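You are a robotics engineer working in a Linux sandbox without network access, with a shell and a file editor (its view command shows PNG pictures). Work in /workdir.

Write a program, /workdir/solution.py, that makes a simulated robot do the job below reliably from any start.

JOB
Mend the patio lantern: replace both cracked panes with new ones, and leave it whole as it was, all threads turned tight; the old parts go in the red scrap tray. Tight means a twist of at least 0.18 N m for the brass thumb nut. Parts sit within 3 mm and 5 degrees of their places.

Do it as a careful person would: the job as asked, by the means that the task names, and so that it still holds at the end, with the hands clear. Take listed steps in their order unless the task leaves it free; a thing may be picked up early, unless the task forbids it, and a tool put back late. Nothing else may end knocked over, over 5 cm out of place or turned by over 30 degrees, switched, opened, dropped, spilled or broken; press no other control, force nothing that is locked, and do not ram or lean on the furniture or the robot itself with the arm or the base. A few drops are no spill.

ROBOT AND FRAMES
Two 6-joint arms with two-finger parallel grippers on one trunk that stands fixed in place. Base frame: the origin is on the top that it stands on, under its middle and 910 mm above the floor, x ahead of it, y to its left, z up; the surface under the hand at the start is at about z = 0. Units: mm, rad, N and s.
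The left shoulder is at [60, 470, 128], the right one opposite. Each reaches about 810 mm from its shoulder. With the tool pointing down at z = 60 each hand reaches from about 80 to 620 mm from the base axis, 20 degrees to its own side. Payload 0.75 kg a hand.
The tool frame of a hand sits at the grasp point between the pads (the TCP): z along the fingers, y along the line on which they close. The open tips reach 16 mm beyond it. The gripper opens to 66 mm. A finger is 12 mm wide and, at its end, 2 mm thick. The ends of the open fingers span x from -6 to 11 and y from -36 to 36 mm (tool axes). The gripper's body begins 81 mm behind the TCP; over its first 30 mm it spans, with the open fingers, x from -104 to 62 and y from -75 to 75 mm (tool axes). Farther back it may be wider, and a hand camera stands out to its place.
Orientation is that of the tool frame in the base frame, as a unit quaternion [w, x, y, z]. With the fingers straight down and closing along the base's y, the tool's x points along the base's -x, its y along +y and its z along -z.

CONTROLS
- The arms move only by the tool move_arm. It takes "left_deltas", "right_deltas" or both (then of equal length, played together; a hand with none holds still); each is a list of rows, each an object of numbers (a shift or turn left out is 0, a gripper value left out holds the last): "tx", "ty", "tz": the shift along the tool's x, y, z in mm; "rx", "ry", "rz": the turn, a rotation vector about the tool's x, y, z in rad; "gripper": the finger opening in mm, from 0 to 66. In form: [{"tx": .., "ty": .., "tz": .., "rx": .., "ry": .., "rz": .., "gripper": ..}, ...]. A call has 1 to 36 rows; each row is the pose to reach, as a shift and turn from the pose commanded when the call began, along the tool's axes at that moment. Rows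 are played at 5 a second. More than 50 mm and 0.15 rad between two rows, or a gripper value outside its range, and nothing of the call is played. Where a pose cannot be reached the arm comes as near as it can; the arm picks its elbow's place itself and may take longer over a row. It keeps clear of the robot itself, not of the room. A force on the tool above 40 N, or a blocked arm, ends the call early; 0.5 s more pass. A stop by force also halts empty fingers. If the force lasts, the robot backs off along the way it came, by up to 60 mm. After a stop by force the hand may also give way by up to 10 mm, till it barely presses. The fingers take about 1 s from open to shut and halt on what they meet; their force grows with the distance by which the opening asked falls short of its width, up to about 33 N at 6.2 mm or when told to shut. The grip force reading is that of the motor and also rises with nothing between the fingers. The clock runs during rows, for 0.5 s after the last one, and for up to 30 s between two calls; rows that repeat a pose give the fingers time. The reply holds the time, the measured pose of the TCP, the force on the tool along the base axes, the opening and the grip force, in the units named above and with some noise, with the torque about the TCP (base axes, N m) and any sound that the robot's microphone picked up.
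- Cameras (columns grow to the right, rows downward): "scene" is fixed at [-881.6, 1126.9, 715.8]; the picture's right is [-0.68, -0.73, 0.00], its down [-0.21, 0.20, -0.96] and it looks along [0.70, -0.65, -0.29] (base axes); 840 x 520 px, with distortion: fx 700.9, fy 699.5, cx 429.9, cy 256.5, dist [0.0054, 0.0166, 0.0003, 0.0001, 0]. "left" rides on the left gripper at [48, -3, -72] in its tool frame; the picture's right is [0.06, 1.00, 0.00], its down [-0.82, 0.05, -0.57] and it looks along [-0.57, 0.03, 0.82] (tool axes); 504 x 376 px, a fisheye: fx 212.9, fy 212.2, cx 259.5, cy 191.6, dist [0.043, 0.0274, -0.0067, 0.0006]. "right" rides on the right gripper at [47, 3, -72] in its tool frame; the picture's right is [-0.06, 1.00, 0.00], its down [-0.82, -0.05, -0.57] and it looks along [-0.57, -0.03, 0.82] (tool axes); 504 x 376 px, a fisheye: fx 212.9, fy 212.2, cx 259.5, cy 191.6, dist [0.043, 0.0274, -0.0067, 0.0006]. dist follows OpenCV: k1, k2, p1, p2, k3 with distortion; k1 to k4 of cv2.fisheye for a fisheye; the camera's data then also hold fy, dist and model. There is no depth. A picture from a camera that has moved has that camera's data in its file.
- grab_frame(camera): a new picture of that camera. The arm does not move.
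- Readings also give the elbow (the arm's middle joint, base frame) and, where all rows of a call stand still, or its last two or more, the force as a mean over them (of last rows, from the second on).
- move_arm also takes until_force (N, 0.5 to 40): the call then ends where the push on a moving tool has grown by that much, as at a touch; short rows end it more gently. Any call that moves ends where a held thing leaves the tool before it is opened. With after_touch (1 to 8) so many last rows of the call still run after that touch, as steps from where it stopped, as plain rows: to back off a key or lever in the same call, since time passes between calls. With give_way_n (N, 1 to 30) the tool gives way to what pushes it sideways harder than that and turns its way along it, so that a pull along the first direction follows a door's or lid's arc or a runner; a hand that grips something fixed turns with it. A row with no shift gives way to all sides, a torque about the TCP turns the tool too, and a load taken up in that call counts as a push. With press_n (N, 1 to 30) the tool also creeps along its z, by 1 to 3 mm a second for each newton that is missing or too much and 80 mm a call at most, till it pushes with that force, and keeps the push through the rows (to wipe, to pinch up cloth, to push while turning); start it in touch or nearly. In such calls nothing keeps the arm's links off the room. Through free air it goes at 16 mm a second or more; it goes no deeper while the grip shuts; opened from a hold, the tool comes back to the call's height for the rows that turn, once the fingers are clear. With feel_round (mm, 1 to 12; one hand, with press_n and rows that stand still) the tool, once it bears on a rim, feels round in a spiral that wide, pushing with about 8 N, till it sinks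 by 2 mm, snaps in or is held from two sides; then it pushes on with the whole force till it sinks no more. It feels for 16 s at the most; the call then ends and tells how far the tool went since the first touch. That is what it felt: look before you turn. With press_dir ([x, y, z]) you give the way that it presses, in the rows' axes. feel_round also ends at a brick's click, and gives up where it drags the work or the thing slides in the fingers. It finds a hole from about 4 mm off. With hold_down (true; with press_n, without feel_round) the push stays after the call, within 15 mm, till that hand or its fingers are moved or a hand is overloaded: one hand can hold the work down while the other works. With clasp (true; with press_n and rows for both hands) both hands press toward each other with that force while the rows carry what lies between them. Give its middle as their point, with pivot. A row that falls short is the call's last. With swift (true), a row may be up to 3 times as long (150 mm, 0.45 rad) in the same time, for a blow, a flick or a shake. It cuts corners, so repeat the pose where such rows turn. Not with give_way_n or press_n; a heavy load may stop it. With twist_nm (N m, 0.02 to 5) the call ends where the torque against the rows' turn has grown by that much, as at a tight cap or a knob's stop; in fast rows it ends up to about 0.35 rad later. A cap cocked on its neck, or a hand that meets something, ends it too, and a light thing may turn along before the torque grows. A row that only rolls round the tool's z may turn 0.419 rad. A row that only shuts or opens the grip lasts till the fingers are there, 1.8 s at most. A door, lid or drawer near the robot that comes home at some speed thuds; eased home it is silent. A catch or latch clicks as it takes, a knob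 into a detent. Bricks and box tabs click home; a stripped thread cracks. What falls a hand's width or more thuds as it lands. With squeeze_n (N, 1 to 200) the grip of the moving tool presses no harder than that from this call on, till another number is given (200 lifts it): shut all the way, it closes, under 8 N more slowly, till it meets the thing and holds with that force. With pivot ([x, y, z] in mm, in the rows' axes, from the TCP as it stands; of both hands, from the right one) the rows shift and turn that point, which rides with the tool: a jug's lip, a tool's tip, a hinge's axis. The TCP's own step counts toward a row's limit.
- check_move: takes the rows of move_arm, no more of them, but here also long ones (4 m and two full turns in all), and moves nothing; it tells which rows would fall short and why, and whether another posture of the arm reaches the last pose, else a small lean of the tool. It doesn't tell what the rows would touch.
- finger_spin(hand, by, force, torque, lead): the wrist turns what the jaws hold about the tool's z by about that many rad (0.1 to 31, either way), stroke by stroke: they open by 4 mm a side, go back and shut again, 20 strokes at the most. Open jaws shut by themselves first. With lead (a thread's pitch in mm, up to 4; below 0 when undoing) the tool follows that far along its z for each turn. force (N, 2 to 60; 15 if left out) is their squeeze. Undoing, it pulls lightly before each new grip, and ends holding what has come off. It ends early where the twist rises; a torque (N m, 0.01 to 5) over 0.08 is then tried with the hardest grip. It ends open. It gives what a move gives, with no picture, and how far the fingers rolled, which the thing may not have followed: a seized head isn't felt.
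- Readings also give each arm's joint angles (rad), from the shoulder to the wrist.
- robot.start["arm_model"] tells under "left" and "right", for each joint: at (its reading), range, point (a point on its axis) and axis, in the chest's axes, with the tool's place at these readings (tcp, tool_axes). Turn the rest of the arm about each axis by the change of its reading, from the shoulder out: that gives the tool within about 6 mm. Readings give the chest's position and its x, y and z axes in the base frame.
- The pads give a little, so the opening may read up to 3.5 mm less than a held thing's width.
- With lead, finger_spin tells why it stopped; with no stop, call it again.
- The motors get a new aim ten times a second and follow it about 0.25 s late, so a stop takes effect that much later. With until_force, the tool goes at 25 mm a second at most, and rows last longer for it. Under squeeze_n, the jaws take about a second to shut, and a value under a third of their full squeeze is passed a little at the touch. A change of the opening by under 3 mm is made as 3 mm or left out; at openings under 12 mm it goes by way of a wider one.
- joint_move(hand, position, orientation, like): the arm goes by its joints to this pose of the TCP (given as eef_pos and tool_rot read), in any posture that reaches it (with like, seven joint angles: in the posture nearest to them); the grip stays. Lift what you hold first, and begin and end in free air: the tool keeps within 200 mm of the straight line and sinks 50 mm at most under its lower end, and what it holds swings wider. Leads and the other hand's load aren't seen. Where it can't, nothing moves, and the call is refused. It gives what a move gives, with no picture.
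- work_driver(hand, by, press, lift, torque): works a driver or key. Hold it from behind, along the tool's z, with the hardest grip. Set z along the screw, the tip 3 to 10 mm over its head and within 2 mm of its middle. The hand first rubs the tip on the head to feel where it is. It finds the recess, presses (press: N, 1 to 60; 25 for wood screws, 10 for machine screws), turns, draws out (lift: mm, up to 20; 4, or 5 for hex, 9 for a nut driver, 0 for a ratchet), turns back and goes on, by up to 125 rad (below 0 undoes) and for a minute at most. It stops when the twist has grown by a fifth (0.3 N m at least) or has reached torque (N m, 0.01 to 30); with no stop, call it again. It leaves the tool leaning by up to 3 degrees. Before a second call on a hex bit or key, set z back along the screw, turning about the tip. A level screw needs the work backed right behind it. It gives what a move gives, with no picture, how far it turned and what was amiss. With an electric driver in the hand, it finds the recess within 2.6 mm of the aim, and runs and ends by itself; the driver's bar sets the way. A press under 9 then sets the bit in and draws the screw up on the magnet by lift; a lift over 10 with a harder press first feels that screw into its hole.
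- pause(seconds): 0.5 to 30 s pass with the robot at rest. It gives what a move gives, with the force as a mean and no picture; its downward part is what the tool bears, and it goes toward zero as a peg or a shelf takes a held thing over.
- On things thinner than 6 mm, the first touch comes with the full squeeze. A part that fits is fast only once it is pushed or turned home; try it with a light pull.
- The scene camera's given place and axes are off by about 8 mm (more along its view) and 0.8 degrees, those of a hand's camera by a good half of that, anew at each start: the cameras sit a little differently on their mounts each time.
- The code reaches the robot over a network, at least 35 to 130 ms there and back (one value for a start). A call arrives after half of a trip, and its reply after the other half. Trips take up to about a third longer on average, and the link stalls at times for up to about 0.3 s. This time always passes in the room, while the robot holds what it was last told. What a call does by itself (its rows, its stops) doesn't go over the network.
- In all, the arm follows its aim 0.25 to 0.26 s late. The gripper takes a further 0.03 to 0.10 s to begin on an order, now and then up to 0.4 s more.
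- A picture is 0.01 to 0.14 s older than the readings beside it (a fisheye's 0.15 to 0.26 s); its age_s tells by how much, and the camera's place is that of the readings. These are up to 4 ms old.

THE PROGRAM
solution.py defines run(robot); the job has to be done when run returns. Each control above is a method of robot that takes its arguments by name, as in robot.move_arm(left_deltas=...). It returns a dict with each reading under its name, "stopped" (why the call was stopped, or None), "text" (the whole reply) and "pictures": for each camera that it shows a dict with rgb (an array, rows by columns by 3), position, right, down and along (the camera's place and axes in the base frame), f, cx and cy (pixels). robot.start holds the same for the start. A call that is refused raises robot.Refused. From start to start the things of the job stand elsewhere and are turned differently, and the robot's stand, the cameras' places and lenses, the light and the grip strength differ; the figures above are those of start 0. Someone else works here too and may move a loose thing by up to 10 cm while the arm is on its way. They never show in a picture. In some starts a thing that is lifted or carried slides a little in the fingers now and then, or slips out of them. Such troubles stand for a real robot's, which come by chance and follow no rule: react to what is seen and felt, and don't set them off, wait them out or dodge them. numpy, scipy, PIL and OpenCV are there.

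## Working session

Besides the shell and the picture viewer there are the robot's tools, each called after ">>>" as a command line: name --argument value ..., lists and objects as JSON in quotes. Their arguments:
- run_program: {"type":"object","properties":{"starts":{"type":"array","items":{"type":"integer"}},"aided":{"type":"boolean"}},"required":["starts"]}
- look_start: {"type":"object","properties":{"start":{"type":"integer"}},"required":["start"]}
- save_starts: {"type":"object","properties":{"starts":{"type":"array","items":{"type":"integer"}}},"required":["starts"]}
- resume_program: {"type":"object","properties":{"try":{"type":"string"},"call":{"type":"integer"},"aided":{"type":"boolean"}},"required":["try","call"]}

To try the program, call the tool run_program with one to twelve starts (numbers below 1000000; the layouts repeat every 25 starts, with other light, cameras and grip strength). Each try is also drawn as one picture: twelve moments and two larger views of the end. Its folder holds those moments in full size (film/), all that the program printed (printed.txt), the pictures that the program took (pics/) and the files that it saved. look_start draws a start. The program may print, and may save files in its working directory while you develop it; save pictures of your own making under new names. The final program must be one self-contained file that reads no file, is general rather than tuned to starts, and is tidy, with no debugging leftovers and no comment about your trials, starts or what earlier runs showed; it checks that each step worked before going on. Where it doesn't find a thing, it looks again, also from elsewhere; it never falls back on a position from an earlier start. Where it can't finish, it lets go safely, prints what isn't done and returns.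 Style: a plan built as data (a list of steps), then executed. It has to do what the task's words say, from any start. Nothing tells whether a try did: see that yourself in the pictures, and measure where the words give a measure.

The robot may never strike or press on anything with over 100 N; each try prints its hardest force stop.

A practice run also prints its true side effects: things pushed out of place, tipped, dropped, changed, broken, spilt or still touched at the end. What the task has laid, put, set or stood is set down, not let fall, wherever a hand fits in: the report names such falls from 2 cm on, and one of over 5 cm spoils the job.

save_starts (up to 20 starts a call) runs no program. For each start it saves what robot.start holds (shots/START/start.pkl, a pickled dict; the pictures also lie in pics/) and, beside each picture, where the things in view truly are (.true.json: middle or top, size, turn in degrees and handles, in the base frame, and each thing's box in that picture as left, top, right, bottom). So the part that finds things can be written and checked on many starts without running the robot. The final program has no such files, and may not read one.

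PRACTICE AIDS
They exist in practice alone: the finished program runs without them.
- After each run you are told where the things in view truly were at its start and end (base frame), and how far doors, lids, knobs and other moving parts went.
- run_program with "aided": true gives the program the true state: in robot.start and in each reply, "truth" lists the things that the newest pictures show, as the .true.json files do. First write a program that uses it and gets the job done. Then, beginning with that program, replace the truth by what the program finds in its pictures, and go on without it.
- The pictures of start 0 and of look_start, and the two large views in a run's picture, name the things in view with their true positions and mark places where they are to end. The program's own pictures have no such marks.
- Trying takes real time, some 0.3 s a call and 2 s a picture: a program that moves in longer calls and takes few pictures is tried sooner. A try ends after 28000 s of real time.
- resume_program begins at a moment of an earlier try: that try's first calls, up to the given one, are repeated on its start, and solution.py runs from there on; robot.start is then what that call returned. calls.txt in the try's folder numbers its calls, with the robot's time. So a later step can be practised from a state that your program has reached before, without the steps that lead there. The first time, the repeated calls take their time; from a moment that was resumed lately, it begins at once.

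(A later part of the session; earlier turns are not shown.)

```bash
cd /workdir && cat src/f_finding.py src/g_handling.py
```

```text
# ------------------------------------------------------------ finding things

SURE, UNSURE, FALLEN = (12, 12, 2.5, 0.012, 0.012, 0.06), (25, 25, 20, 0.08, 0.08, 0.1), (25, 25, 20, 0.2, 0.2, 0.2)
AIM = unit([-0.17, 0, 1])


def good(found, count=30):
    return found.quality > 0.6 and found.count >= count


def recognise(world, view, name, focus, reach=160):
    """Fit a thing in a view: at its last place, else at any patch of its colour within reach of that."""
    kind, last, solids = KINDS[name], world.poses.get(name), world.solids(name)
    others, least = world.others(view, name), 14 if kind is NUT else 40
    doubt = FALLEN if name in world.fallen else SURE if world.surveyed else UNSURE
    if last is not None:
        found = fit(view, inv(view.pose) @ last, solids, doubt, focus, others)
        if good(found, least) and found.quality > 0.72:
            return found
    seeds = [flat(*at[:2], level, 0 if last is None else yaw_of(last))
             for level in ({0, last[2, 3]} if name in world.fallen else {0})
             for at, width in blobs(view, kind.colour, level + kind.height)
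             if 0.3 < width / kind.width < 2.2 and np.all((WORK_AREA[0] < at[:2]) & (at[:2] < WORK_AREA[1]))
             and (last is None or np.linalg.norm(at[:2] - last[:2, 3]) < reach)]
    seeds = seeds[:6] + ([] if last is None else [last])
    guesses = search(view, seeds, solids, kind.period, min(0.6 * kind.width, 63))
    if last is not None and kind.period:
        period = np.pi / 2 if name == "lantern" else kind.period
        guesses = [flat(*T[:3, 3], yaw_of(last) + wrap(yaw_of(T) - yaw_of(last), period)) for T in guesses]
    fits = [fit(view, inv(view.pose) @ T, solids, doubt, focus, others, (16, 10, 6, 3, 2)) for T in guesses[:6]]
    return max((found for found in fits if good(found, least)), key=lambda found: found.quality, default=None)


def viewpoints(world, arm, target, distances, elevations, room):
    """Postures from which the hand's camera sees a target between its fingers."""
    postures = []
    aside = np.cross(Y, AIM)
    for distance, elevation in product(distances, np.array(elevations) * DEG):
        for azimuth in np.arange(0, 360, 30 if elevation < 1.5 else 360) * DEG:
            toward = about(Z, azimuth) @ about(Y, np.pi / 2 + elevation)
            for roll in np.arange(0, 360, 45) * DEG:
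                R = (toward @ about(Z, roll))[:3, :3] @ np.array([aside, Y, AIM])
                q = arm.solve(pose(target - distance * R @ AIM - R @ arm.mount[:3, 3], R), 0.02)
                if q is not None and abs(q[3]) < 1.3:
                    postures.append(q)
    if not postures:
        return []
    return [q for q, gap in zip(postures, world.gaps(arm, postures, 66)) if gap > room]


def look_from(world, arm, q, gripper=66):
    world.travel(arm, forward(arm.side, q + arm.offsets), None if arm.load else gripper)
    return arm.look()


def overviews(world, arm, target):
    """Views of a target from above, beginning with the handiest one and then from well apart."""
    postures = viewpoints(world, arm, target, (280, 350), (90, 70, 50), 35)
    used = []
    while postures and len(used) < 4:
        def cost(q):
            spacing = min((np.linalg.norm(q - p) for p in used), default=0)
            return 3 * tilt_of(forward(arm.side, q) @ DOWN) + 0.2 * np.linalg.norm(q - arm.joints) - min(spacing, 2)
        used.append(postures.pop(int(np.argmin([cost(q) for q in postures]))))
        yield look_from(world, arm, used[-1])


def locate(world, arm, name, focus=(0, 0, 0), here=True):
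    """Look at a thing and renew its pose; returns how far its focus was from where it was thought to be."""
    last = world.poses[name]

    def views():
        if here:
            yield arm.look()
        yield from overviews(world, arm, carry(last, Z * KINDS[name].height))

    for attempt, view in enumerate(views()):
        found = recognise(world, view, name, focus, 160 + 100 * max(attempt - 1, 0))
        if found:
            T = view.pose @ found.pose
            if name not in world.fallen:
                T = levelled(T, focus)
                T[2, 3] = last[2, 3] if name in PARTS else T[2, 3]
            world.poses[name] = T
            return apart(T, last, focus)
    raise Trouble(f"the {name} is not to be seen")


# --------------------------------------------------------------- calibration

STATIONS = [(205, 190, 0, 66), (310, 200, 0, 40), (230, 320, 0, 22), (320, 150, 90, 66), (320, 420, 0, 66),
            (250, 150, -90, 66), (150, 260, 90, 66)]
MIDDLE = {"lantern": Z * 150, "block": Z * 34, "tray": Z * 30}
JOINT_DOUBT = 0.04
POSE_NOISE = np.array([0.9, 0.9, 0.9, 0.004, 0.004, 0.004])


def calibrate(world):
    """Fit the joint offsets of both arms, and the places of the things, to all sightings; returns the misfits."""
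    stays = {(s.name, s.stay): flat(*carry(s.view.pose @ s.fit.pose, s.focus)[:2], 0, yaw_of(s.view.pose @ s.fit.pose))
             for s in world.sightings}
    weights = [np.linalg.cholesky(np.linalg.inv(s.fit.covariance + np.diag(POSE_NOISE ** 2))).T for s in world.sightings]

    def unpack(x):
        places = {stay: T @ flat(*d[:2], 0, d[2]) for (stay, T), d in zip(stays.items(), x[12:].reshape(-1, 3))}
        return dict(zip(world.arms, x[:12].reshape(2, 6))), places

    def misfit(x):
        offsets, places = unpack(x)
        errors = []
        for s, weight in zip(world.sightings, weights):
            camera = forward(s.view.arm.side, s.view.joints + offsets[s.view.arm]) @ s.view.arm.mount
            errors.append(weight @ twist(inv(camera @ s.fit.pose @ pose(s.focus)) @ places[s.name, s.stay] @ pose(s.focus)))
        return np.concatenate(errors)

    x = np.zeros(12 + 3 * len(stays))
    spread = np.r_[np.full(12, JOINT_DOUBT), np.tile([100, 100, 0.5], len(stays))]
    for scale in (30, 3):
        x, _ = robust_solve(misfit, x, spread, scale, 1.0, 3)
    offsets, places = unpack(x)
    for arm in world.arms:
        arm.offsets = offsets[arm]
    for s in world.sightings:
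        s.view.pose = forward(s.view.arm.side, s.view.joints + s.view.arm.offsets) @ s.view.arm.mount
        world.poses[s.name] = places[s.name, s.stay]
    return np.linalg.norm(misfit(x).reshape(-1, 6), axis=1)


def note(world, view, name):
    """Add a view of a thing to the calibration. A thing that doesn't agree with earlier views has been moved."""
    view.pose = forward(view.arm.side, view.joints + view.arm.offsets) @ view.arm.mount
    found = recognise(world, view, name, MIDDLE[name], 260)
    if found:
        stay = max((s.stay for s in world.sightings if s.name == name), default=0)
        world.sightings.append(Sighting(view, name, stay, found, MIDDLE[name]))
        if calibrate(world).max() > 12:
            world.sightings[-1] = world.sightings[-1]._replace(stay=stay + 1)
            if calibrate(world).max() > 12:
                world.sightings.pop()
                calibrate(world)
                return False
    return bool(found)


def most_telling(world, arm, postures):
    """The posture whose view of the lantern tells most about the arm's joint offsets."""
    target = carry(world.poses["lantern"], MIDDLE["lantern"])

    def information(q):
        J = np.vstack([screws(arm.side, q, target), np.eye(6)[[0, 1, 5]]]) / POSE_NOISE
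        distance = np.linalg.norm(forward(arm.side, q)[:3, 3] - target)
        return J @ J.T / (1 + (distance / 150) ** 2)

    known = np.diag(np.r_[np.full(6, JOINT_DOUBT), 100, 100, 1] ** -2.0)
    known = known + sum(information(s.view.joints) for s in world.sightings if s.view.arm is arm and s.name == "lantern")
    return int(np.argmax([np.linalg.slogdet(known + information(q))[1] - 0.15 * abs(q[5] - arm.joints[5])
                          for q in postures]))


def first_looks(world):
    """Look over the table with both hands until the lantern, the block and the tray have been seen."""
    views = {arm: [] for arm in world.arms}
    for count, (x, y, yaw, opening) in enumerate(STATIONS):
        for arm in sorted(world.arms, key=lambda arm: abs(arm.tool[1, 3])):
            world.travel(arm, flat(x, -y * SIDE[arm.side], 325, yaw * DEG * SIDE[arm.side]) @ DOWN, opening)
            views[arm].append(arm.look())
        if count >= 2:
            for arm in world.arms:
                arm.mount = fit_mount(arm.side, views[arm])
            for name, arm in product([name for name in MIDDLE if name not in world.poses], world.arms):
                any(note(world, view, name) for view in views[arm][::-1])
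            if set(MIDDLE) <= set(world.poses):
                return views
    raise Trouble("not to be seen: " + ", ".join(name for name in MIDDLE if name not in world.poses))


def survey(world):
    """Find the things of the job, and learn how the arms and their cameras truly sit."""
    views = first_looks(world)
    for arm in sorted(world.arms, key=lambda arm: abs(arm.tool[1, 3])):
        world.rest(world.other(arm))
        postures = []
        for count in range(10):
            seen = sum(s.view.arm is arm and s.name == "lantern" for s in world.sightings)
            if seen >= 7:
                break
            if count < 3:
                postures = viewpoints(world, arm, carry(world.poses["lantern"], Z * 125), (220, 280, 340),
                                      (90, 70, 55, 40), 40 if seen else 70)
            if postures:
                views[arm].append(look_from(world, arm, postures.pop(most_telling(world, arm, postures))))
                note(world, views[arm][-1], "lantern")
        for name in ("block", "tray"):
            if world.poses[name][1, 3] * SIDE[arm.side] < 80:
                any(note(world, view, name) for view in overviews(world, arm, carry(world.poses[name], MIDDLE[name])))
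        arm.mount = fit_mount(arm.side, views[arm])
    calibrate(world)
    world.surveyed = True


# -------------------------------------------------------------------- cracks

def crack_marks(world, view, T):
    """For each window of the lantern at T in a view: how many pixels show it, and how strong its thin lines are."""
    solids = body_solids(np.zeros(3)) + [Box("blue", (-48, -48, 28), (48, 48, POST_TOP))]
    solids += roof_solids(SEATS["roof"][:3, 3]) + frame_solids(SEATS["frame"][:3, 3])
    windows = [(T @ W, [Box(f"pane {k}", (-40, -1.5, 14), (40, 1.5, 100))]) for k, W in enumerate(WINDOWS)]
    pixels = np.stack(np.meshgrid(*map(np.arange, view.size)), axis=-1)
    _, found = cast([(T, solids), *windows, *world.others(view, "lantern")], view.rays(pixels))
    square = np.ones((5, 5), np.uint8)
    hidden = cv2.morphologyEx((likeness("black", view.rgb) > 0.5).astype(np.uint8), cv2.MORPH_OPEN, square)
    light = cv2.GaussianBlur(view.rgb[..., 0], (0, 0), 0.6)
    lines = cv2.morphologyEx(light, cv2.MORPH_TOPHAT, square) / (cv2.blur(light, (9, 9)) + 1e-3)
    masks = [cv2.erode(((found == f"pane {k}") & (hidden == 0) & view.inside(pixels)).astype(np.uint8), square) > 0
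             for k in range(len(WINDOWS))]
    return [(mask.sum(), np.percentile(lines[mask], 97) if mask.any() else 0.0) for mask in masks]


def window_views(world, windows):
    """Further views from outside of the windows that are still in doubt."""
    for attempt, k, arm in product(range(2), range(len(WINDOWS)), world.arms):
        if k in windows():
            W = world.poses["lantern"] @ WINDOWS[k] @ shift(z=PANE_HEIGHT / 2)
            postures = viewpoints(world, arm, W[:3, 3], (180 + 50 * attempt, 280), (50, 38, 26), 35)
            facing = [-unit(carry(inv(W) @ forward(arm.side, q), arm.mount[:3, 3]))[1] for q in postures]
            if max(facing, default=0) > 0.45:
                world.rest(world.other(arm))
                view = look_from(world, arm, postures[int(np.argmax(facing))])
                found = recognise(world, view, "lantern", MIDDLE["lantern"])
                if found:
                    yield view, found.pose


def find_cracks(world):
    """Tell the two cracked panes from the two sound ones."""
    marks = [(0, 0.0)] * len(WINDOWS)

    def seen(low, high):
        return {k for k, (area, lines) in enumerate(marks) if area > 500 and low < lines <= high}

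    def in_doubt():
        return set(range(len(WINDOWS))) - seen(0.28, np.inf) - seen(0, 0.16)

    known = [(s.view, s.fit.pose) for s in world.sightings if s.name == "lantern"]
    for count, (view, T) in enumerate(chain(known, window_views(world, in_doubt)), 1):
        marks = list(map(max, marks, crack_marks(world, view, T)))
        cracked, sound = seen(0.28, np.inf), seen(0, 0.16)
        if count >= len(known) and max(len(cracked), len(sound)) == 2:
            world.cracked = cracked if len(cracked) == 2 else cracked | in_doubt()
            return
    raise Trouble("the cracked panes can't be told from the sound ones")

# ------------------------------------------------------------------ handling

SPAN = 593.0
TOUCH = 5.0


def shortfall(arm, places, height, spare=0.0):
    """How far places (x + iy) lie outside the room in which an arm holds its tool upright at some height."""
    x, y, z = shoulder(arm.side)
    offset = places - complex(x, y)
    reach = np.sqrt(SPAN ** 2 - (height + HAND - z) ** 2)
    beyond = SIDE[arm.side] * (np.angle(offset) - arm.offsets[0]) - JOINT_HIGH[0] + 0.012
    return np.hypot(np.maximum(np.abs(offset) - reach + spare, 0), np.maximum(beyond * np.abs(offset) + spare, 0))


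def lean_of(T):
    return tilt_of(T @ DOWN)


def with_roll(arm, T, roll):
    """The same tool pose but for the reading of the last joint."""
    q = backward(arm.side, T)
    return T if q is None else T @ about(Z, roll + arm.offsets[5] - q[5])


def hover(world, arm, name, target, rise, opening=None, focus=(0, 0, 0)):
    """Stay over a thing until a look finds it where it was aimed at; target gives the tool pose from the thing's."""
    for attempt in range(5):
        T = target(world.poses[name])
        grasp, over = inv(world.poses[name]) @ T, arm.above(T, rise)
        world.travel(arm, over, opening)
        if locate(world, arm, name, focus) < 9 and (attempt or apart(arm.tool, over) < 20):
            if apart(arm.tool, over) > 20:
                world.travel(arm, over, opening)
            return world.poses[name] @ grasp
    raise Trouble(f"the {name} doesn't stay in one place")


def approach(world, arm, name, target, rise, opening, focus=(0, 0, 0)):
    """Bring the open fingers round a thing; returns the tool pose."""
    T = hover(world, arm, name, target, rise, opening, focus)
    over = arm.above(T, 0.7 * rise)
    arm.follow(arm.straight(arm.tool, over, 5) + arm.straight(over, T, 6))
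    if apart(arm.tool, T) > 6 or arm.settle(T, tries=6) > 2.5:
        raise Trouble(f"the fingers don't get round the {name}")
    return T


def seize(arm, name, T):
    """Shut the fingers on a part that stands at T."""
    if abs(arm.grip(0) - PARTS[name].width) > min(4, 0.7 * PARTS[name].width):
        raise Trouble(f"the fingers have missed the {name}")
    grasp = inv(arm.tool) @ T
    arm.load = as_load(name, grasp)


def lift(arm, rise, slow=12):
    """Go up, gently at first."""
    T = arm.tool
    over = arm.above(T, slow)
    arm.follow(arm.straight(T, over, 3) + arm.straight(over, arm.above(T, rise), 9))


def let_go(arm, rise=45, opening=None):
    """Take the push off a load that has been set down, open the fingers and go up."""
    load, arm.load = arm.load, None
    arm.follow([arm.joints], lead=0, relax=False)
    arm.grip(opening or PARTS[load.name].opening)
    lift(arm, rise, min(rise, 30))


def measure_load(world, arm):
    """Renew where a part sits in the hand, in which it may have slid; False if it can't be made out."""
    view, load, fits = arm.look(), arm.load, []
    focus = inv(load.pose)[:3, 3] * (1, 1, 0.5)
    for x, z in product((0, 6, -6, 12, -12), (0, 6)):
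        fits.append(fit(view, inv(arm.mount) @ shift(x, 0, z) @ load.pose, world.solids(load.name),
                        (3, 3, 3, 0.04, 0.04, 0.04), focus, reaches=(16, 10, 6, 3, 2)))
        if fits[-1].quality > 0.85:
            break
    found = max(fits, key=lambda found: found.quality)
    if good(found, 14):
        arm.load = as_load(load.name, arm.mount @ found.pose)
    return good(found, 14)


def descend(arm, goal, point=(0, 0, 0), stride=1.6, steer=False):
    """Go down by strides until a point of the tool is at its height in the goal; False if the load bears before.

    With steer, the point is kept right over its goal until it is about to touch."""
    height, last = carry(goal, point)[2], arm.aim
    goal = shift(z=min(carry(last, point)[2] - height, 0)) @ goal
    stops, first, trim = arm.straight(last, goal, stride), arm.need(last), np.zeros(6)
    for count, q in enumerate(stops + [arm.need(shift(z=-1.4 * k) @ goal) for k in range(1, 5)], 1):
        at = carry(arm.tool, point)
        if steer and at[2] > height + 5:
            trim += 0.7 * arm.steering(point, [*(carry(goal, point) - at)[:2], yaw_of(goal @ inv(arm.tool))])
        arm.follow(np.linspace(first, q + trim, 3 + int(stride / 6))[1:], relax=False, start=first)
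        first = q + trim
        if arm.bearing > TOUCH:
            return False
        if (steer or count >= len(stops)) and carry(arm.tool, point)[2] < height + 0.8:
            return True
    return False


def touch_down(arm, T, early=14.0, late=10.0):
    """Lower a load onto what lies under it, which it meets at about T."""
    if not descend(arm, shift(z=early) @ T, stride=12):
        raise Trouble(f"the {arm.load.name} meets something too early")
    if descend(arm, shift(z=-late) @ T) or arm.bearing < TOUCH:
        raise Trouble(f"nothing bears the {arm.load.name}")


def spiral(radius):
    angles = np.sqrt(np.linspace(0, 1, int(2.2 * radius ** 2) + 6)) * 2 * np.pi * radius / 1.5
    radii = radius * angles / angles[-1]
    moves = np.c_[radii * np.cos(angles), radii * np.sin(angles), 0 * angles]
    return np.vstack([moves, np.linspace(moves[-1], (0, 0, 0), 4)[1:]])


def sweep(direction, width):
    return np.outer(np.interp(np.linspace(0, 4, int(6 * width) + 1), range(5), (0, width, 0, -width, 0)), direction)


def sink(arm, goal, point, searches, steer=False):
    """Lower a load by one stage and feel about where it is held up; returns the sideways shift that let it pass."""
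    if descend(arm, goal, point, steer=steer):
        return np.eye(4)
    for moves in searches:
        arm.jiggle(point, moves)
        at, wanted = carry(arm.tool, point), carry(goal, point)
        slip = shift(*(at - wanted)[:2]) @ around(wanted, Z, yaw_of(arm.tool @ inv(goal)))
        if arm.bearing < TOUCH and descend(arm, slip @ goal, point):
            return slip
    return None


def bare_places(world, arm, name, obstacles):
    """Places on the table for a part, best first: near the lantern, and with room to take it up again."""
    radius = np.hypot(*KINDS[name].hull[0][:2])
    places = np.array([complex(x, y) for x, y in product(range(120, 541, 10), range(-780, 781, 10))])
    points = np.c_[places.real, places.imag, np.zeros(len(places))]
    gaps = np.array([box_gap(points, T, (*hull[:2], -500, 500)) for T, hull in obstacles])
    room, headroom = gaps.min(axis=0), gaps[[T[2, 3] + hull[3] > 80 for T, hull in obstacles]].min(axis=0)
    from_shoulder = np.abs(places - complex(*shoulder(arm.side)[:2]))
    cost = (0.5 * np.abs(places - complex(*world.poses["lantern"][:2, 3])) + 2 * shortfall(arm, places, 50, 100)
            + 2 * np.maximum(radius + 35 - room, 0) + 4 * np.maximum(160 - headroom, 0))
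    usable = (shortfall(arm, places, 150, 0.6 * radius) == 0) & (from_shoulder > 200 + 0.6 * radius)
    usable &= (room > 0.7 * radius + 15) & (np.abs(places.imag) + radius < WORK_AREA[1, 1])
    return points[usable][np.argsort(cost[usable])]


def free_place(world, arm):
    """A tool pose that has the load upright on the table; a nut leaves the best places to roof and frame."""
    name, obstacles = arm.load.name, world.obstacles()[1:]
    for large in ("roof", "frame"):
        if KINDS[name] is NUT and large in world.mounted:
            spots = bare_places(world, arm, large, obstacles)
            obstacles += [(pose(spot), (85, 85, 0, 20)) for spot in spots[:1]]
    for spot in bare_places(world, arm, name, obstacles)[::3]:
        options = [[flat(*spot, yaw * DEG) @ inv(arm.load.pose)] for yaw in range(0, 360, 30)]
        index = world.handiest(arm, options, PARTS[name].opening, obstacles, room=15)
        if index is not None:
            return options[index][0]
    raise Trouble("there is no free place on the table")
```

```bash
cd /workdir && cat src/h_walking.py src/i_parts.py
```

```text
# ---------------------------------------------------------- walking the lantern
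# The lantern is too heavy to lift. Held by its chimney and tipped onto a corner, it can be swung about that corner.

PIVOTS, FINE_PIVOTS = (np.array([(*68 * corner, angle * DEG) for corner, angle in product(CORNERS, angles) if angle])
                       for angles in (range(-36, 37, 12), range(-36, 37, 6)))
RIM = np.outer(70 + 1j * np.arange(-70, 70, 14), [1, 1j, -1, -1j]).ravel()
CHIMNEY, TIP = 192.0, 3 * DEG
CHIMNEY_GRASPS = [flat(0, 0, CHIMNEY, yaw * DEG) @ DOWN @ about(Y, lean * DEG)
                  for yaw, lean in product(range(0, 360, 15), (0, 10, -10, 18, -18, 24, -24, 30, -30))]


def planar(T):
    return complex(*T[:2, 3]), np.exp(1j * yaw_of(T))


def outside(points, half_x, half_y):
    return np.hypot(np.maximum(np.abs(points.real) - half_x, 0), np.maximum(np.abs(points.imag) - half_y, 0))


def clearance(world, place, heading):
    """The room that the lantern's foot has at these places and headings."""
    rim = place[..., None] + heading[..., None] * RIM
    room = np.full(place.shape, np.inf)
    for T, (half_x, half_y, bottom, _) in world.obstacles(("lantern", *SEATS))[1:]:
        at, turn = planar(T)
        if bottom == 0 and box_gap(world.poses["lantern"][:3, 3], T, (half_x, half_y, 0, 1)) < 450:
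            room = np.minimum(room, outside((rim - at) / turn, half_x, half_y).min(axis=-1))
    return room


def search_walk(world, miss, menus, spare):
    """The fewest pivots (x, y, angle), one from each menu, that bring the miss to zero; None if there are none."""
    place, heading = (np.array([value]) for value in planar(world.poses["lantern"]))
    if miss(place, heading, 0.0)[0] == 0:
        return []
    least_room = min(5 + spare, clearance(world, place, heading)[0] - 2)
    routes, cost = np.zeros((1, 0, 3)), np.zeros(1)
    for menu in menus:
        corners, turns = menu[:, :2] @ [[1], [1j]], np.exp(1j * np.outer(menu[:, 2], [0, 1 / 3, 2 / 3, 1]))
        places = place[:, None, None] + heading[:, None, None] * corners * (1 - turns)
        headings = heading[:, None, None] * turns
        room = clearance(world, places[..., 1:], headings[..., 1:]).min(axis=-1)
        lean = np.min([shortfall(arm, places, CHIMNEY).max(axis=-1) for arm in world.arms], axis=0)
        costs = cost[:, None] + lean / 60 + 0.5 * np.abs(menu[:, 2]) + np.maximum(30 - room, 0) / 20
        parent, choice = np.nonzero((room > least_room) & (lean < 89 - spare))
        place, heading, cost = places[parent, choice, -1], headings[parent, choice, -1], costs[parent, choice]
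        routes, misses = np.concatenate([routes[parent], menu[choice, None]], axis=1), miss(place, heading, spare)
        if np.any(misses == 0):
            return list(routes[np.argmin(np.where(misses == 0, cost + miss(place, heading, 16.0) / 5, np.inf))])
        if len(cost) > 500:
            order = np.argsort(misses + 10 * cost)
            cells = np.round(np.c_[place.real / 10, place.imag / 10, np.angle(heading) / 0.2][order])
            keep = order[np.sort(np.unique(cells, axis=0, return_index=True)[1])[:500]]
            place, heading, cost, routes = place[keep], heading[keep], cost[keep], routes[keep]
    return None


def plan_walk(world, miss, rest=()):
    """A route close to the rest of an earlier one, else a new one."""
    close = [np.array([(x, y, np.clip(angle + change * DEG, -0.72, 0.72)) for change in range(-6, 7, 3)])
             for x, y, angle in rest]
    routes = (search_walk(world, miss, *way) for way in ((close, 3), ([PIVOTS] * 8, 9), ([FINE_PIVOTS] * 8, 4)))
    return next((route for route in routes if route is not None), None)


def pivot(world, corner, angle):
    """Tip the lantern onto a corner, swing it about that corner and let it down again."""
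    def stance(L, tip, turn):
        return L @ around(corner, Z, turn) @ around(corner, unit(np.cross(Z, corner)), TIP * tip)

    def grasp_for(arm, L):
        stances = [L, stance(L, 1, 0), stance(L, 1, angle / 2), stance(L, 1, angle), stance(L, 0, angle)]
        index = world.handiest(arm, [[S @ G for S in stances] for G in CHIMNEY_GRASPS], 60,
                               world.obstacles(("lantern", "roof")), [4 * lean_of(G) for G in CHIMNEY_GRASPS])
        if index is None:
            raise Trouble("there is no grasp by which to swing the lantern")
        return L @ CHIMNEY_GRASPS[index]

    ends = np.array([planar(stance(world.poses["lantern"], 0, turn))[0] for turn in (0, angle)])
    arm = min(world.arms, key=lambda arm: shortfall(arm, ends, CHIMNEY).max() + 0.02 * apart(arm.tool, world.poses["lantern"]))
    world.rest(world.other(arm))
    approach(world, arm, "lantern", lambda L: grasp_for(arm, L), 60, 60, Z * CHIMNEY)
    L = world.poses["lantern"]
    world.home = L if world.home is None else world.home
    if abs(arm.grip(0) - PARTS["roof"].width) > 4:
        raise Trouble("the fingers have missed the chimney")
    grasp, extra = inv(L) @ arm.tool, np.zeros(3)
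    count = int(abs(angle) / (8 * DEG)) + 1
    stages = [(np.linspace(0.1, 1, 8), np.zeros(8)), (np.ones(1), np.zeros(1))]
    stages += [(np.ones(5), angle * (i + np.linspace(0.2, 1, 5)) / count) for i in range(count)]
    stages += [(np.linspace(0.9, 0, 8), np.full(8, angle))]
    for tips, turns in stages:
        stances = [stance(L, tip, turn) for tip, turn in zip(tips, turns)]
        push = [tip * (11 * S[:3, :3] @ unit(corner) + 3 * Z + extra) for tip, S in zip(tips, stances)]
        arm.follow([arm.need(S @ grasp) for S in stances], push=push, relax=tips[-1] == 0)
        error = (stances[-1] @ grasp - arm.tool)[:3, 3] * (1, 1, 0)
        extra = extra + 0.4 * error
        if np.linalg.norm(error) > 22:
            arm.follow([arm.joints], lead=0)
            break
    world.poses["lantern"] = levelled(arm.tool @ inv(grasp), Z * CHIMNEY)
    arm.grip(60)
    lift(arm, 62, 30)
    locate(world, arm, "lantern", Z * CHIMNEY)


def walk(world, miss):
    """Pivot the lantern until miss(place, heading, spare) is zero, adjusting the route after each look."""
    route = []
    for _ in range(16):
        route = plan_walk(world, miss, route[1:])
        if route is None:
            raise Trouble("there is no way to walk the lantern")
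        if not route:
            return
        pivot(world, route[0] * (1, 1, 0), route[0][2])
    raise Trouble("the lantern doesn't get to its place")


def out_of_place(world, arm, balls):
    """A measure of how far the lantern is from where an arm can work on it and it is clear of these balls."""
    spots = [(0j, 230)] + [(planar(SEATS[nut])[0], 212) for nut in SEATS if KINDS[nut] is NUT]
    spots += [(planar(WINDOWS[k])[0], 256) for k in world.cracked]
    balls = balls[balls[:, 2] - balls[:, 3] < STUD_TIP + 10]

    def miss(place, heading, spare):
        room = outside((balls[:, :2] @ (1, 1j) - place[:, None]) / heading[:, None], 57, 57) - balls[:, 3]
        return np.max([shortfall(arm, place + heading * spot, height, spare) for spot, height in spots]
                      + [9 + spare - room.min(axis=1)], axis=0)
    return miss


def choose_worker(world):
    """The arm for which the lantern has to be walked least, if possible one that reaches the new panes itself."""
    for pairs in ([(arm, arm) for arm in world.arms], [(arm, world.other(arm)) for arm in world.arms]):
        choices = []
        for (worker, fetcher), skip in product(pairs, (tuple(SEATS), ("lantern", *SEATS))):
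            picks = [block_grasp(world, fetcher, world.poses["block"], k, skip) for k in world.stocked]
            if all(T is not None for T in picks):
                miss = out_of_place(world, worker, np.vstack([arm_balls(fetcher, fetcher.need(T), 24) for T in picks]))
                route = plan_walk(world, miss)
                if route is not None:
                    choices.append((len(route) + max(map(lean_of, picks)) / (10 * DEG), worker, miss))
        if choices:
            return min(choices, key=lambda choice: choice[0])[1:]
    raise Trouble("the lantern and the new panes are out of reach")


def walk_within_reach(world):
    """Bring the lantern to where one arm reaches all of it from above."""
    for arm in world.arms:
        world.rest(arm)
    world.worker, miss = choose_worker(world)
    walk(world, miss)
    world.rest(world.other(world.worker))


def walk_home(world):
    if world.home is not None:
        at, turn = planar(world.home)
        walk(world, lambda place, heading, spare: np.maximum(np.abs(place - at) - 22 + spare, 0)
             + 100 * np.maximum(np.abs(np.angle(heading / turn)) - (13 - spare / 2) * DEG, 0))

# ------------------------------------------------------- roof, frame and nuts

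STROKE, STROKE_RISE, NUT_START = 5.48, 0.87, 6.0
TIGHT = 0.30
AIMS = [(0, 0)] + [(1.8 * np.cos(angle), 1.8 * np.sin(angle)) for angle in np.array([0, 2, 4, 1, 3, 5]) * np.pi / 3]


def seat_of(world, name):
    return world.poses["lantern"] @ world.seat(name)


def serves_at_seat(world, arm, name, grasp):
    """Whether a part held like this can be put on the lantern."""
    poses = [shift(z=rise) @ seat_of(world, name) @ grasp for rise in (0, 30)]
    return lean_of(grasp) < 8 * DEG and (KINDS[name] is NUT or world.handiest(arm, [poses], 40, FIXTURES) is not None)


def part_grasp(world, arm, name, T):
    """The tool pose to take a part at T with; if possible an upright one that also serves at the part's seat."""
    grasps = [G @ around((3, 0, 8), Y, lean * DEG) for lean, G in product(range(-45, 46, 15), PARTS[name].grasps)]
    on_lantern = T[2, 3] > 100
    obstacles = world.obstacles((name, "lantern", *SEATS) if on_lantern else (name,))[1:]
    costs = [5 * lean_of(G) + 2 * (not serves_at_seat(world, arm, name, G))
             + 0.01 * apart(seat_of(world, name) @ G, pose(shoulder(arm.side))) for G in grasps]
    index = world.handiest(arm, [[T @ G, shift(z=28) @ T @ G] for G in grasps], PARTS[name].opening, obstacles, costs)
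    if index is None:
        raise Trouble(f"there is no grasp for the {name}")
    return T @ grasps[index]


def park(world, arm):
    """Set the part in the hand down on the table, and note where it is."""
    name, T = arm.load.name, free_place(world, arm)
    place = T @ arm.load.pose
    world.travel(arm, arm.above(T, 45))
    measure_load(world, arm)
    touch_down(arm, place @ inv(arm.load.pose))
    world.poses[name] = flat(*(arm.tool @ arm.load.pose)[:2, 3], 1.0, yaw_of(place))
    let_go(arm, 62)
    locate(world, arm, name)


def take_up(world, arm, name):
    """Take a loose part from where it lies."""
    approach(world, arm, name, lambda T: part_grasp(world, arm, name, T), 62, PARTS[name].opening)
    seize(arm, name, world.poses[name])
    del world.poses[name]
    world.fallen.discard(name)
    lift(arm, 50, 25)


def fetch(world, arm, name):
    """Take a parked part in a grasp that serves at its seat, setting it down elsewhere first if need be."""
    for _ in range(3):
        take_up(world, arm, name)
        if serves_at_seat(world, arm, name, inv(arm.load.pose)):
            return
        park(world, arm)
    raise Trouble(f"the {name} can't be taken as it has to be held")


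def note_fall(world, name, T):
    """A part has slipped from the fingers at T: it is to be looked for below, on the lantern or on the table."""
    over_lantern = np.abs(carry(inv(world.poses["lantern"]), T[:3, 3])[:2]).max() < 80
    world.poses[name] = flat(*T[:2, 3], SEATS[name][2, 3] + 8 if over_lantern else 0, yaw_of(T))
    world.fallen.add(name)


def gather_fallen(world):
    """Find each part that has fallen, and park it properly."""
    for name in list(world.fallen):
        locate(world, world.worker, name, here=False)
        take_up(world, world.worker, name)
        park(world, world.worker)


def lift_off(world, name):
    """Take the roof or the frame off the studs and park it."""
    arm = world.worker
    if name in world.mounted:
        approach(world, arm, "lantern", lambda L: part_grasp(world, arm, name, L @ SEATS[name]), 55,
                 PARTS[name].opening, SEATS[name][:3, 3])
        seize(arm, name, seat_of(world, name))
        del world.mounted[name]
        lift(arm, 50, STUD_TIP + 3 - SEATS[name][2, 3])
    if arm.load:
        park(world, arm)


def thread_on(world, arm, name, offset):
    """Lower the part in the hand over the studs, feeling for them where it is held up; False if it doesn't go on."""
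    height, point = STUD_TIP - SEATS[name][2, 3], arm.load.pose[:3, 3]
    seat = seat_of(world, name)
    if KINDS[name] is NUT:
        seat = flat(*seat[:3, 3], yaw_of(arm.tool @ arm.load.pose))
    T = shift(*offset) @ seat @ inv(arm.load.pose)
    arm.line(shift(z=height + 11) @ T, 4)
    end = NUT_START if KINDS[name] is NUT else 0.0
    for stage, rise in enumerate((height - 3.5, end + 3) if height - end > 10 else (height - 3.5,)):
        slip = sink(arm, shift(z=rise) @ T, point, [spiral(2.5)] * (stage + 1), steer=stage == 0)
        if slip is None:
            return False
        T = slip @ T
    return not descend(arm, shift(z=end - 4) @ T, point)


def put_back(world, name):
    """Put a parked part on the studs again. Roof and frame hide the lantern, so it is looked at before."""
    arm, is_nut = world.worker, KINDS[name] is NUT
    focus = SEATS[name][:3, 3] * (1, 1, 0) + Z * 160
    rise = STUD_TIP + 14 - SEATS[name][2, 3]

    def target(L):
        T = L @ SEATS[name] @ inv(arm.load.pose)
        return with_roll(arm, T, -STROKE / 2) if is_nut else T

    if name in world.mounted:
        return
    if arm.load:
        park(world, arm)
    if not is_nut:
        hover(world, arm, "lantern", lambda L: part_grasp(world, arm, name, L @ SEATS[name]), rise, 66, focus)
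    fetch(world, arm, name)
    for offset in AIMS:
        if is_nut:
            hover(world, arm, "lantern", target, rise, None, focus)
        else:
            world.travel(arm, arm.above(target(world.poses["lantern"]), rise))
        if not measure_load(world, arm):
            raise Trouble(f"the {name} is not to be made out in the hand")
        if thread_on(world, arm, name, offset):
            world.mounted[name] = NUT_START if is_nut else 0.0
            let_go(arm, 40)
            return
        lift(arm, 20)
    raise Trouble(f"the {name} doesn't go on the studs")


def reach_for_nut(world, arm, name, roll):
    """Bring the open fingers round a nut on its stud; returns the tool pose for the nut when it is run down."""
    grasp = world.seat(name) @ NUT_PART.grasps[0]
    T = approach(world, arm, "lantern", lambda L: with_roll(arm, L @ grasp, roll), 34, 36, grasp[:3, 3])
    return shift(z=-world.mounted[name]) @ T


def grip_nut(arm, name, squeeze=200):
    if abs(arm.grip(0, squeeze) - NUT_PART.width) > 4:
        raise Trouble(f"the fingers have missed the {name}")


def comes_free(arm):
    """Pull lightly at what the fingers hold."""
    here, height = arm.joints, arm.tool[2, 3]
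    up = arm.need(shift(z=5) @ arm.tool)
    arm.follow([up, up], relax=False)
    if arm.tool[2, 3] - height > 1.5 and arm.bearing > -TOUCH:
        return True
    arm.follow([here], lead=0)
    return False


def unscrew(world, name):
    """Turn a nut off its stud and park it."""
    arm = world.worker
    if name in world.mounted:
        T = reach_for_nut(world, arm, name, STROKE / 2)
        for stroke in range(14):
            grip_nut(arm, name, 15 if stroke else 200)
            arm.roll(-STROKE)
            world.mounted[name] = min(world.mounted[name] + STROKE_RISE, NUT_START)
            if world.mounted[name] == NUT_START and comes_free(arm):
                break
            arm.grip(34)
            arm.roll(STROKE)
            arm.settle(shift(z=world.mounted[name]) @ T, 1.0)
        else:
            raise Trouble(f"the {name} doesn't come off")
        seize(arm, name, arm.tool @ inv(NUT_PART.grasps[0]))
        del world.mounted[name]
        lift(arm, 30)
    if arm.load:
        park(world, arm)


def resisting_twist(arm):
    return -arm.reading("torque") @ arm.tool[:3, 2]


def snug_up(arm):
    """Turn on in small steps; True once the twist shows the nut to be tight."""
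    twists = []
    while arm.joints[5] < JOINT_HIGH[5] - 0.1:
        arm.roll(0.04 if twists and twists[-1] > 0.2 else 0.08)
        twists.append(resisting_twist(arm))
        if len(twists) >= 2 and np.mean(twists[-2:]) > TIGHT:
            return True
        if len(twists) >= 8 and np.mean(twists[-4:]) > 0.24 and np.mean(twists[-4:]) < np.mean(twists[-8:-4]) + 0.02:
            return True
        if len(twists) >= 6 and max(twists[-3:]) < 0.1:
            return False
    return False


def tighten(world, name):
    """Run a nut down its stud and turn it tight."""
    arm = world.worker
    T = reach_for_nut(world, arm, name, -STROKE / 2)
    seated = False
    for _ in range(18):
        grip_nut(arm, name)
        if seated and snug_up(arm):
            if world.mounted[name] > 2.5:
                raise Trouble(f"the {name} jams before it is down")
            world.mounted[name] = 0.0
            arm.grip(36)
            lift(arm, 34)
            return
        seated = not seated and (not arm.roll(STROKE, twist_nm=0.12) or resisting_twist(arm) > 0.14)
        world.mounted[name] = max(world.mounted[name] - STROKE_RISE * (arm.joints[5] / STROKE + 0.5), 0.0)
        arm.grip(34)
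        if not arm.anchored:
            arm.anchor()
        arm.roll(-STROKE / 2 - arm.joints[5])
        arm.settle(shift(z=world.mounted[name]) @ T, 0.8)
    raise Trouble(f"the {name} doesn't get tight")
```

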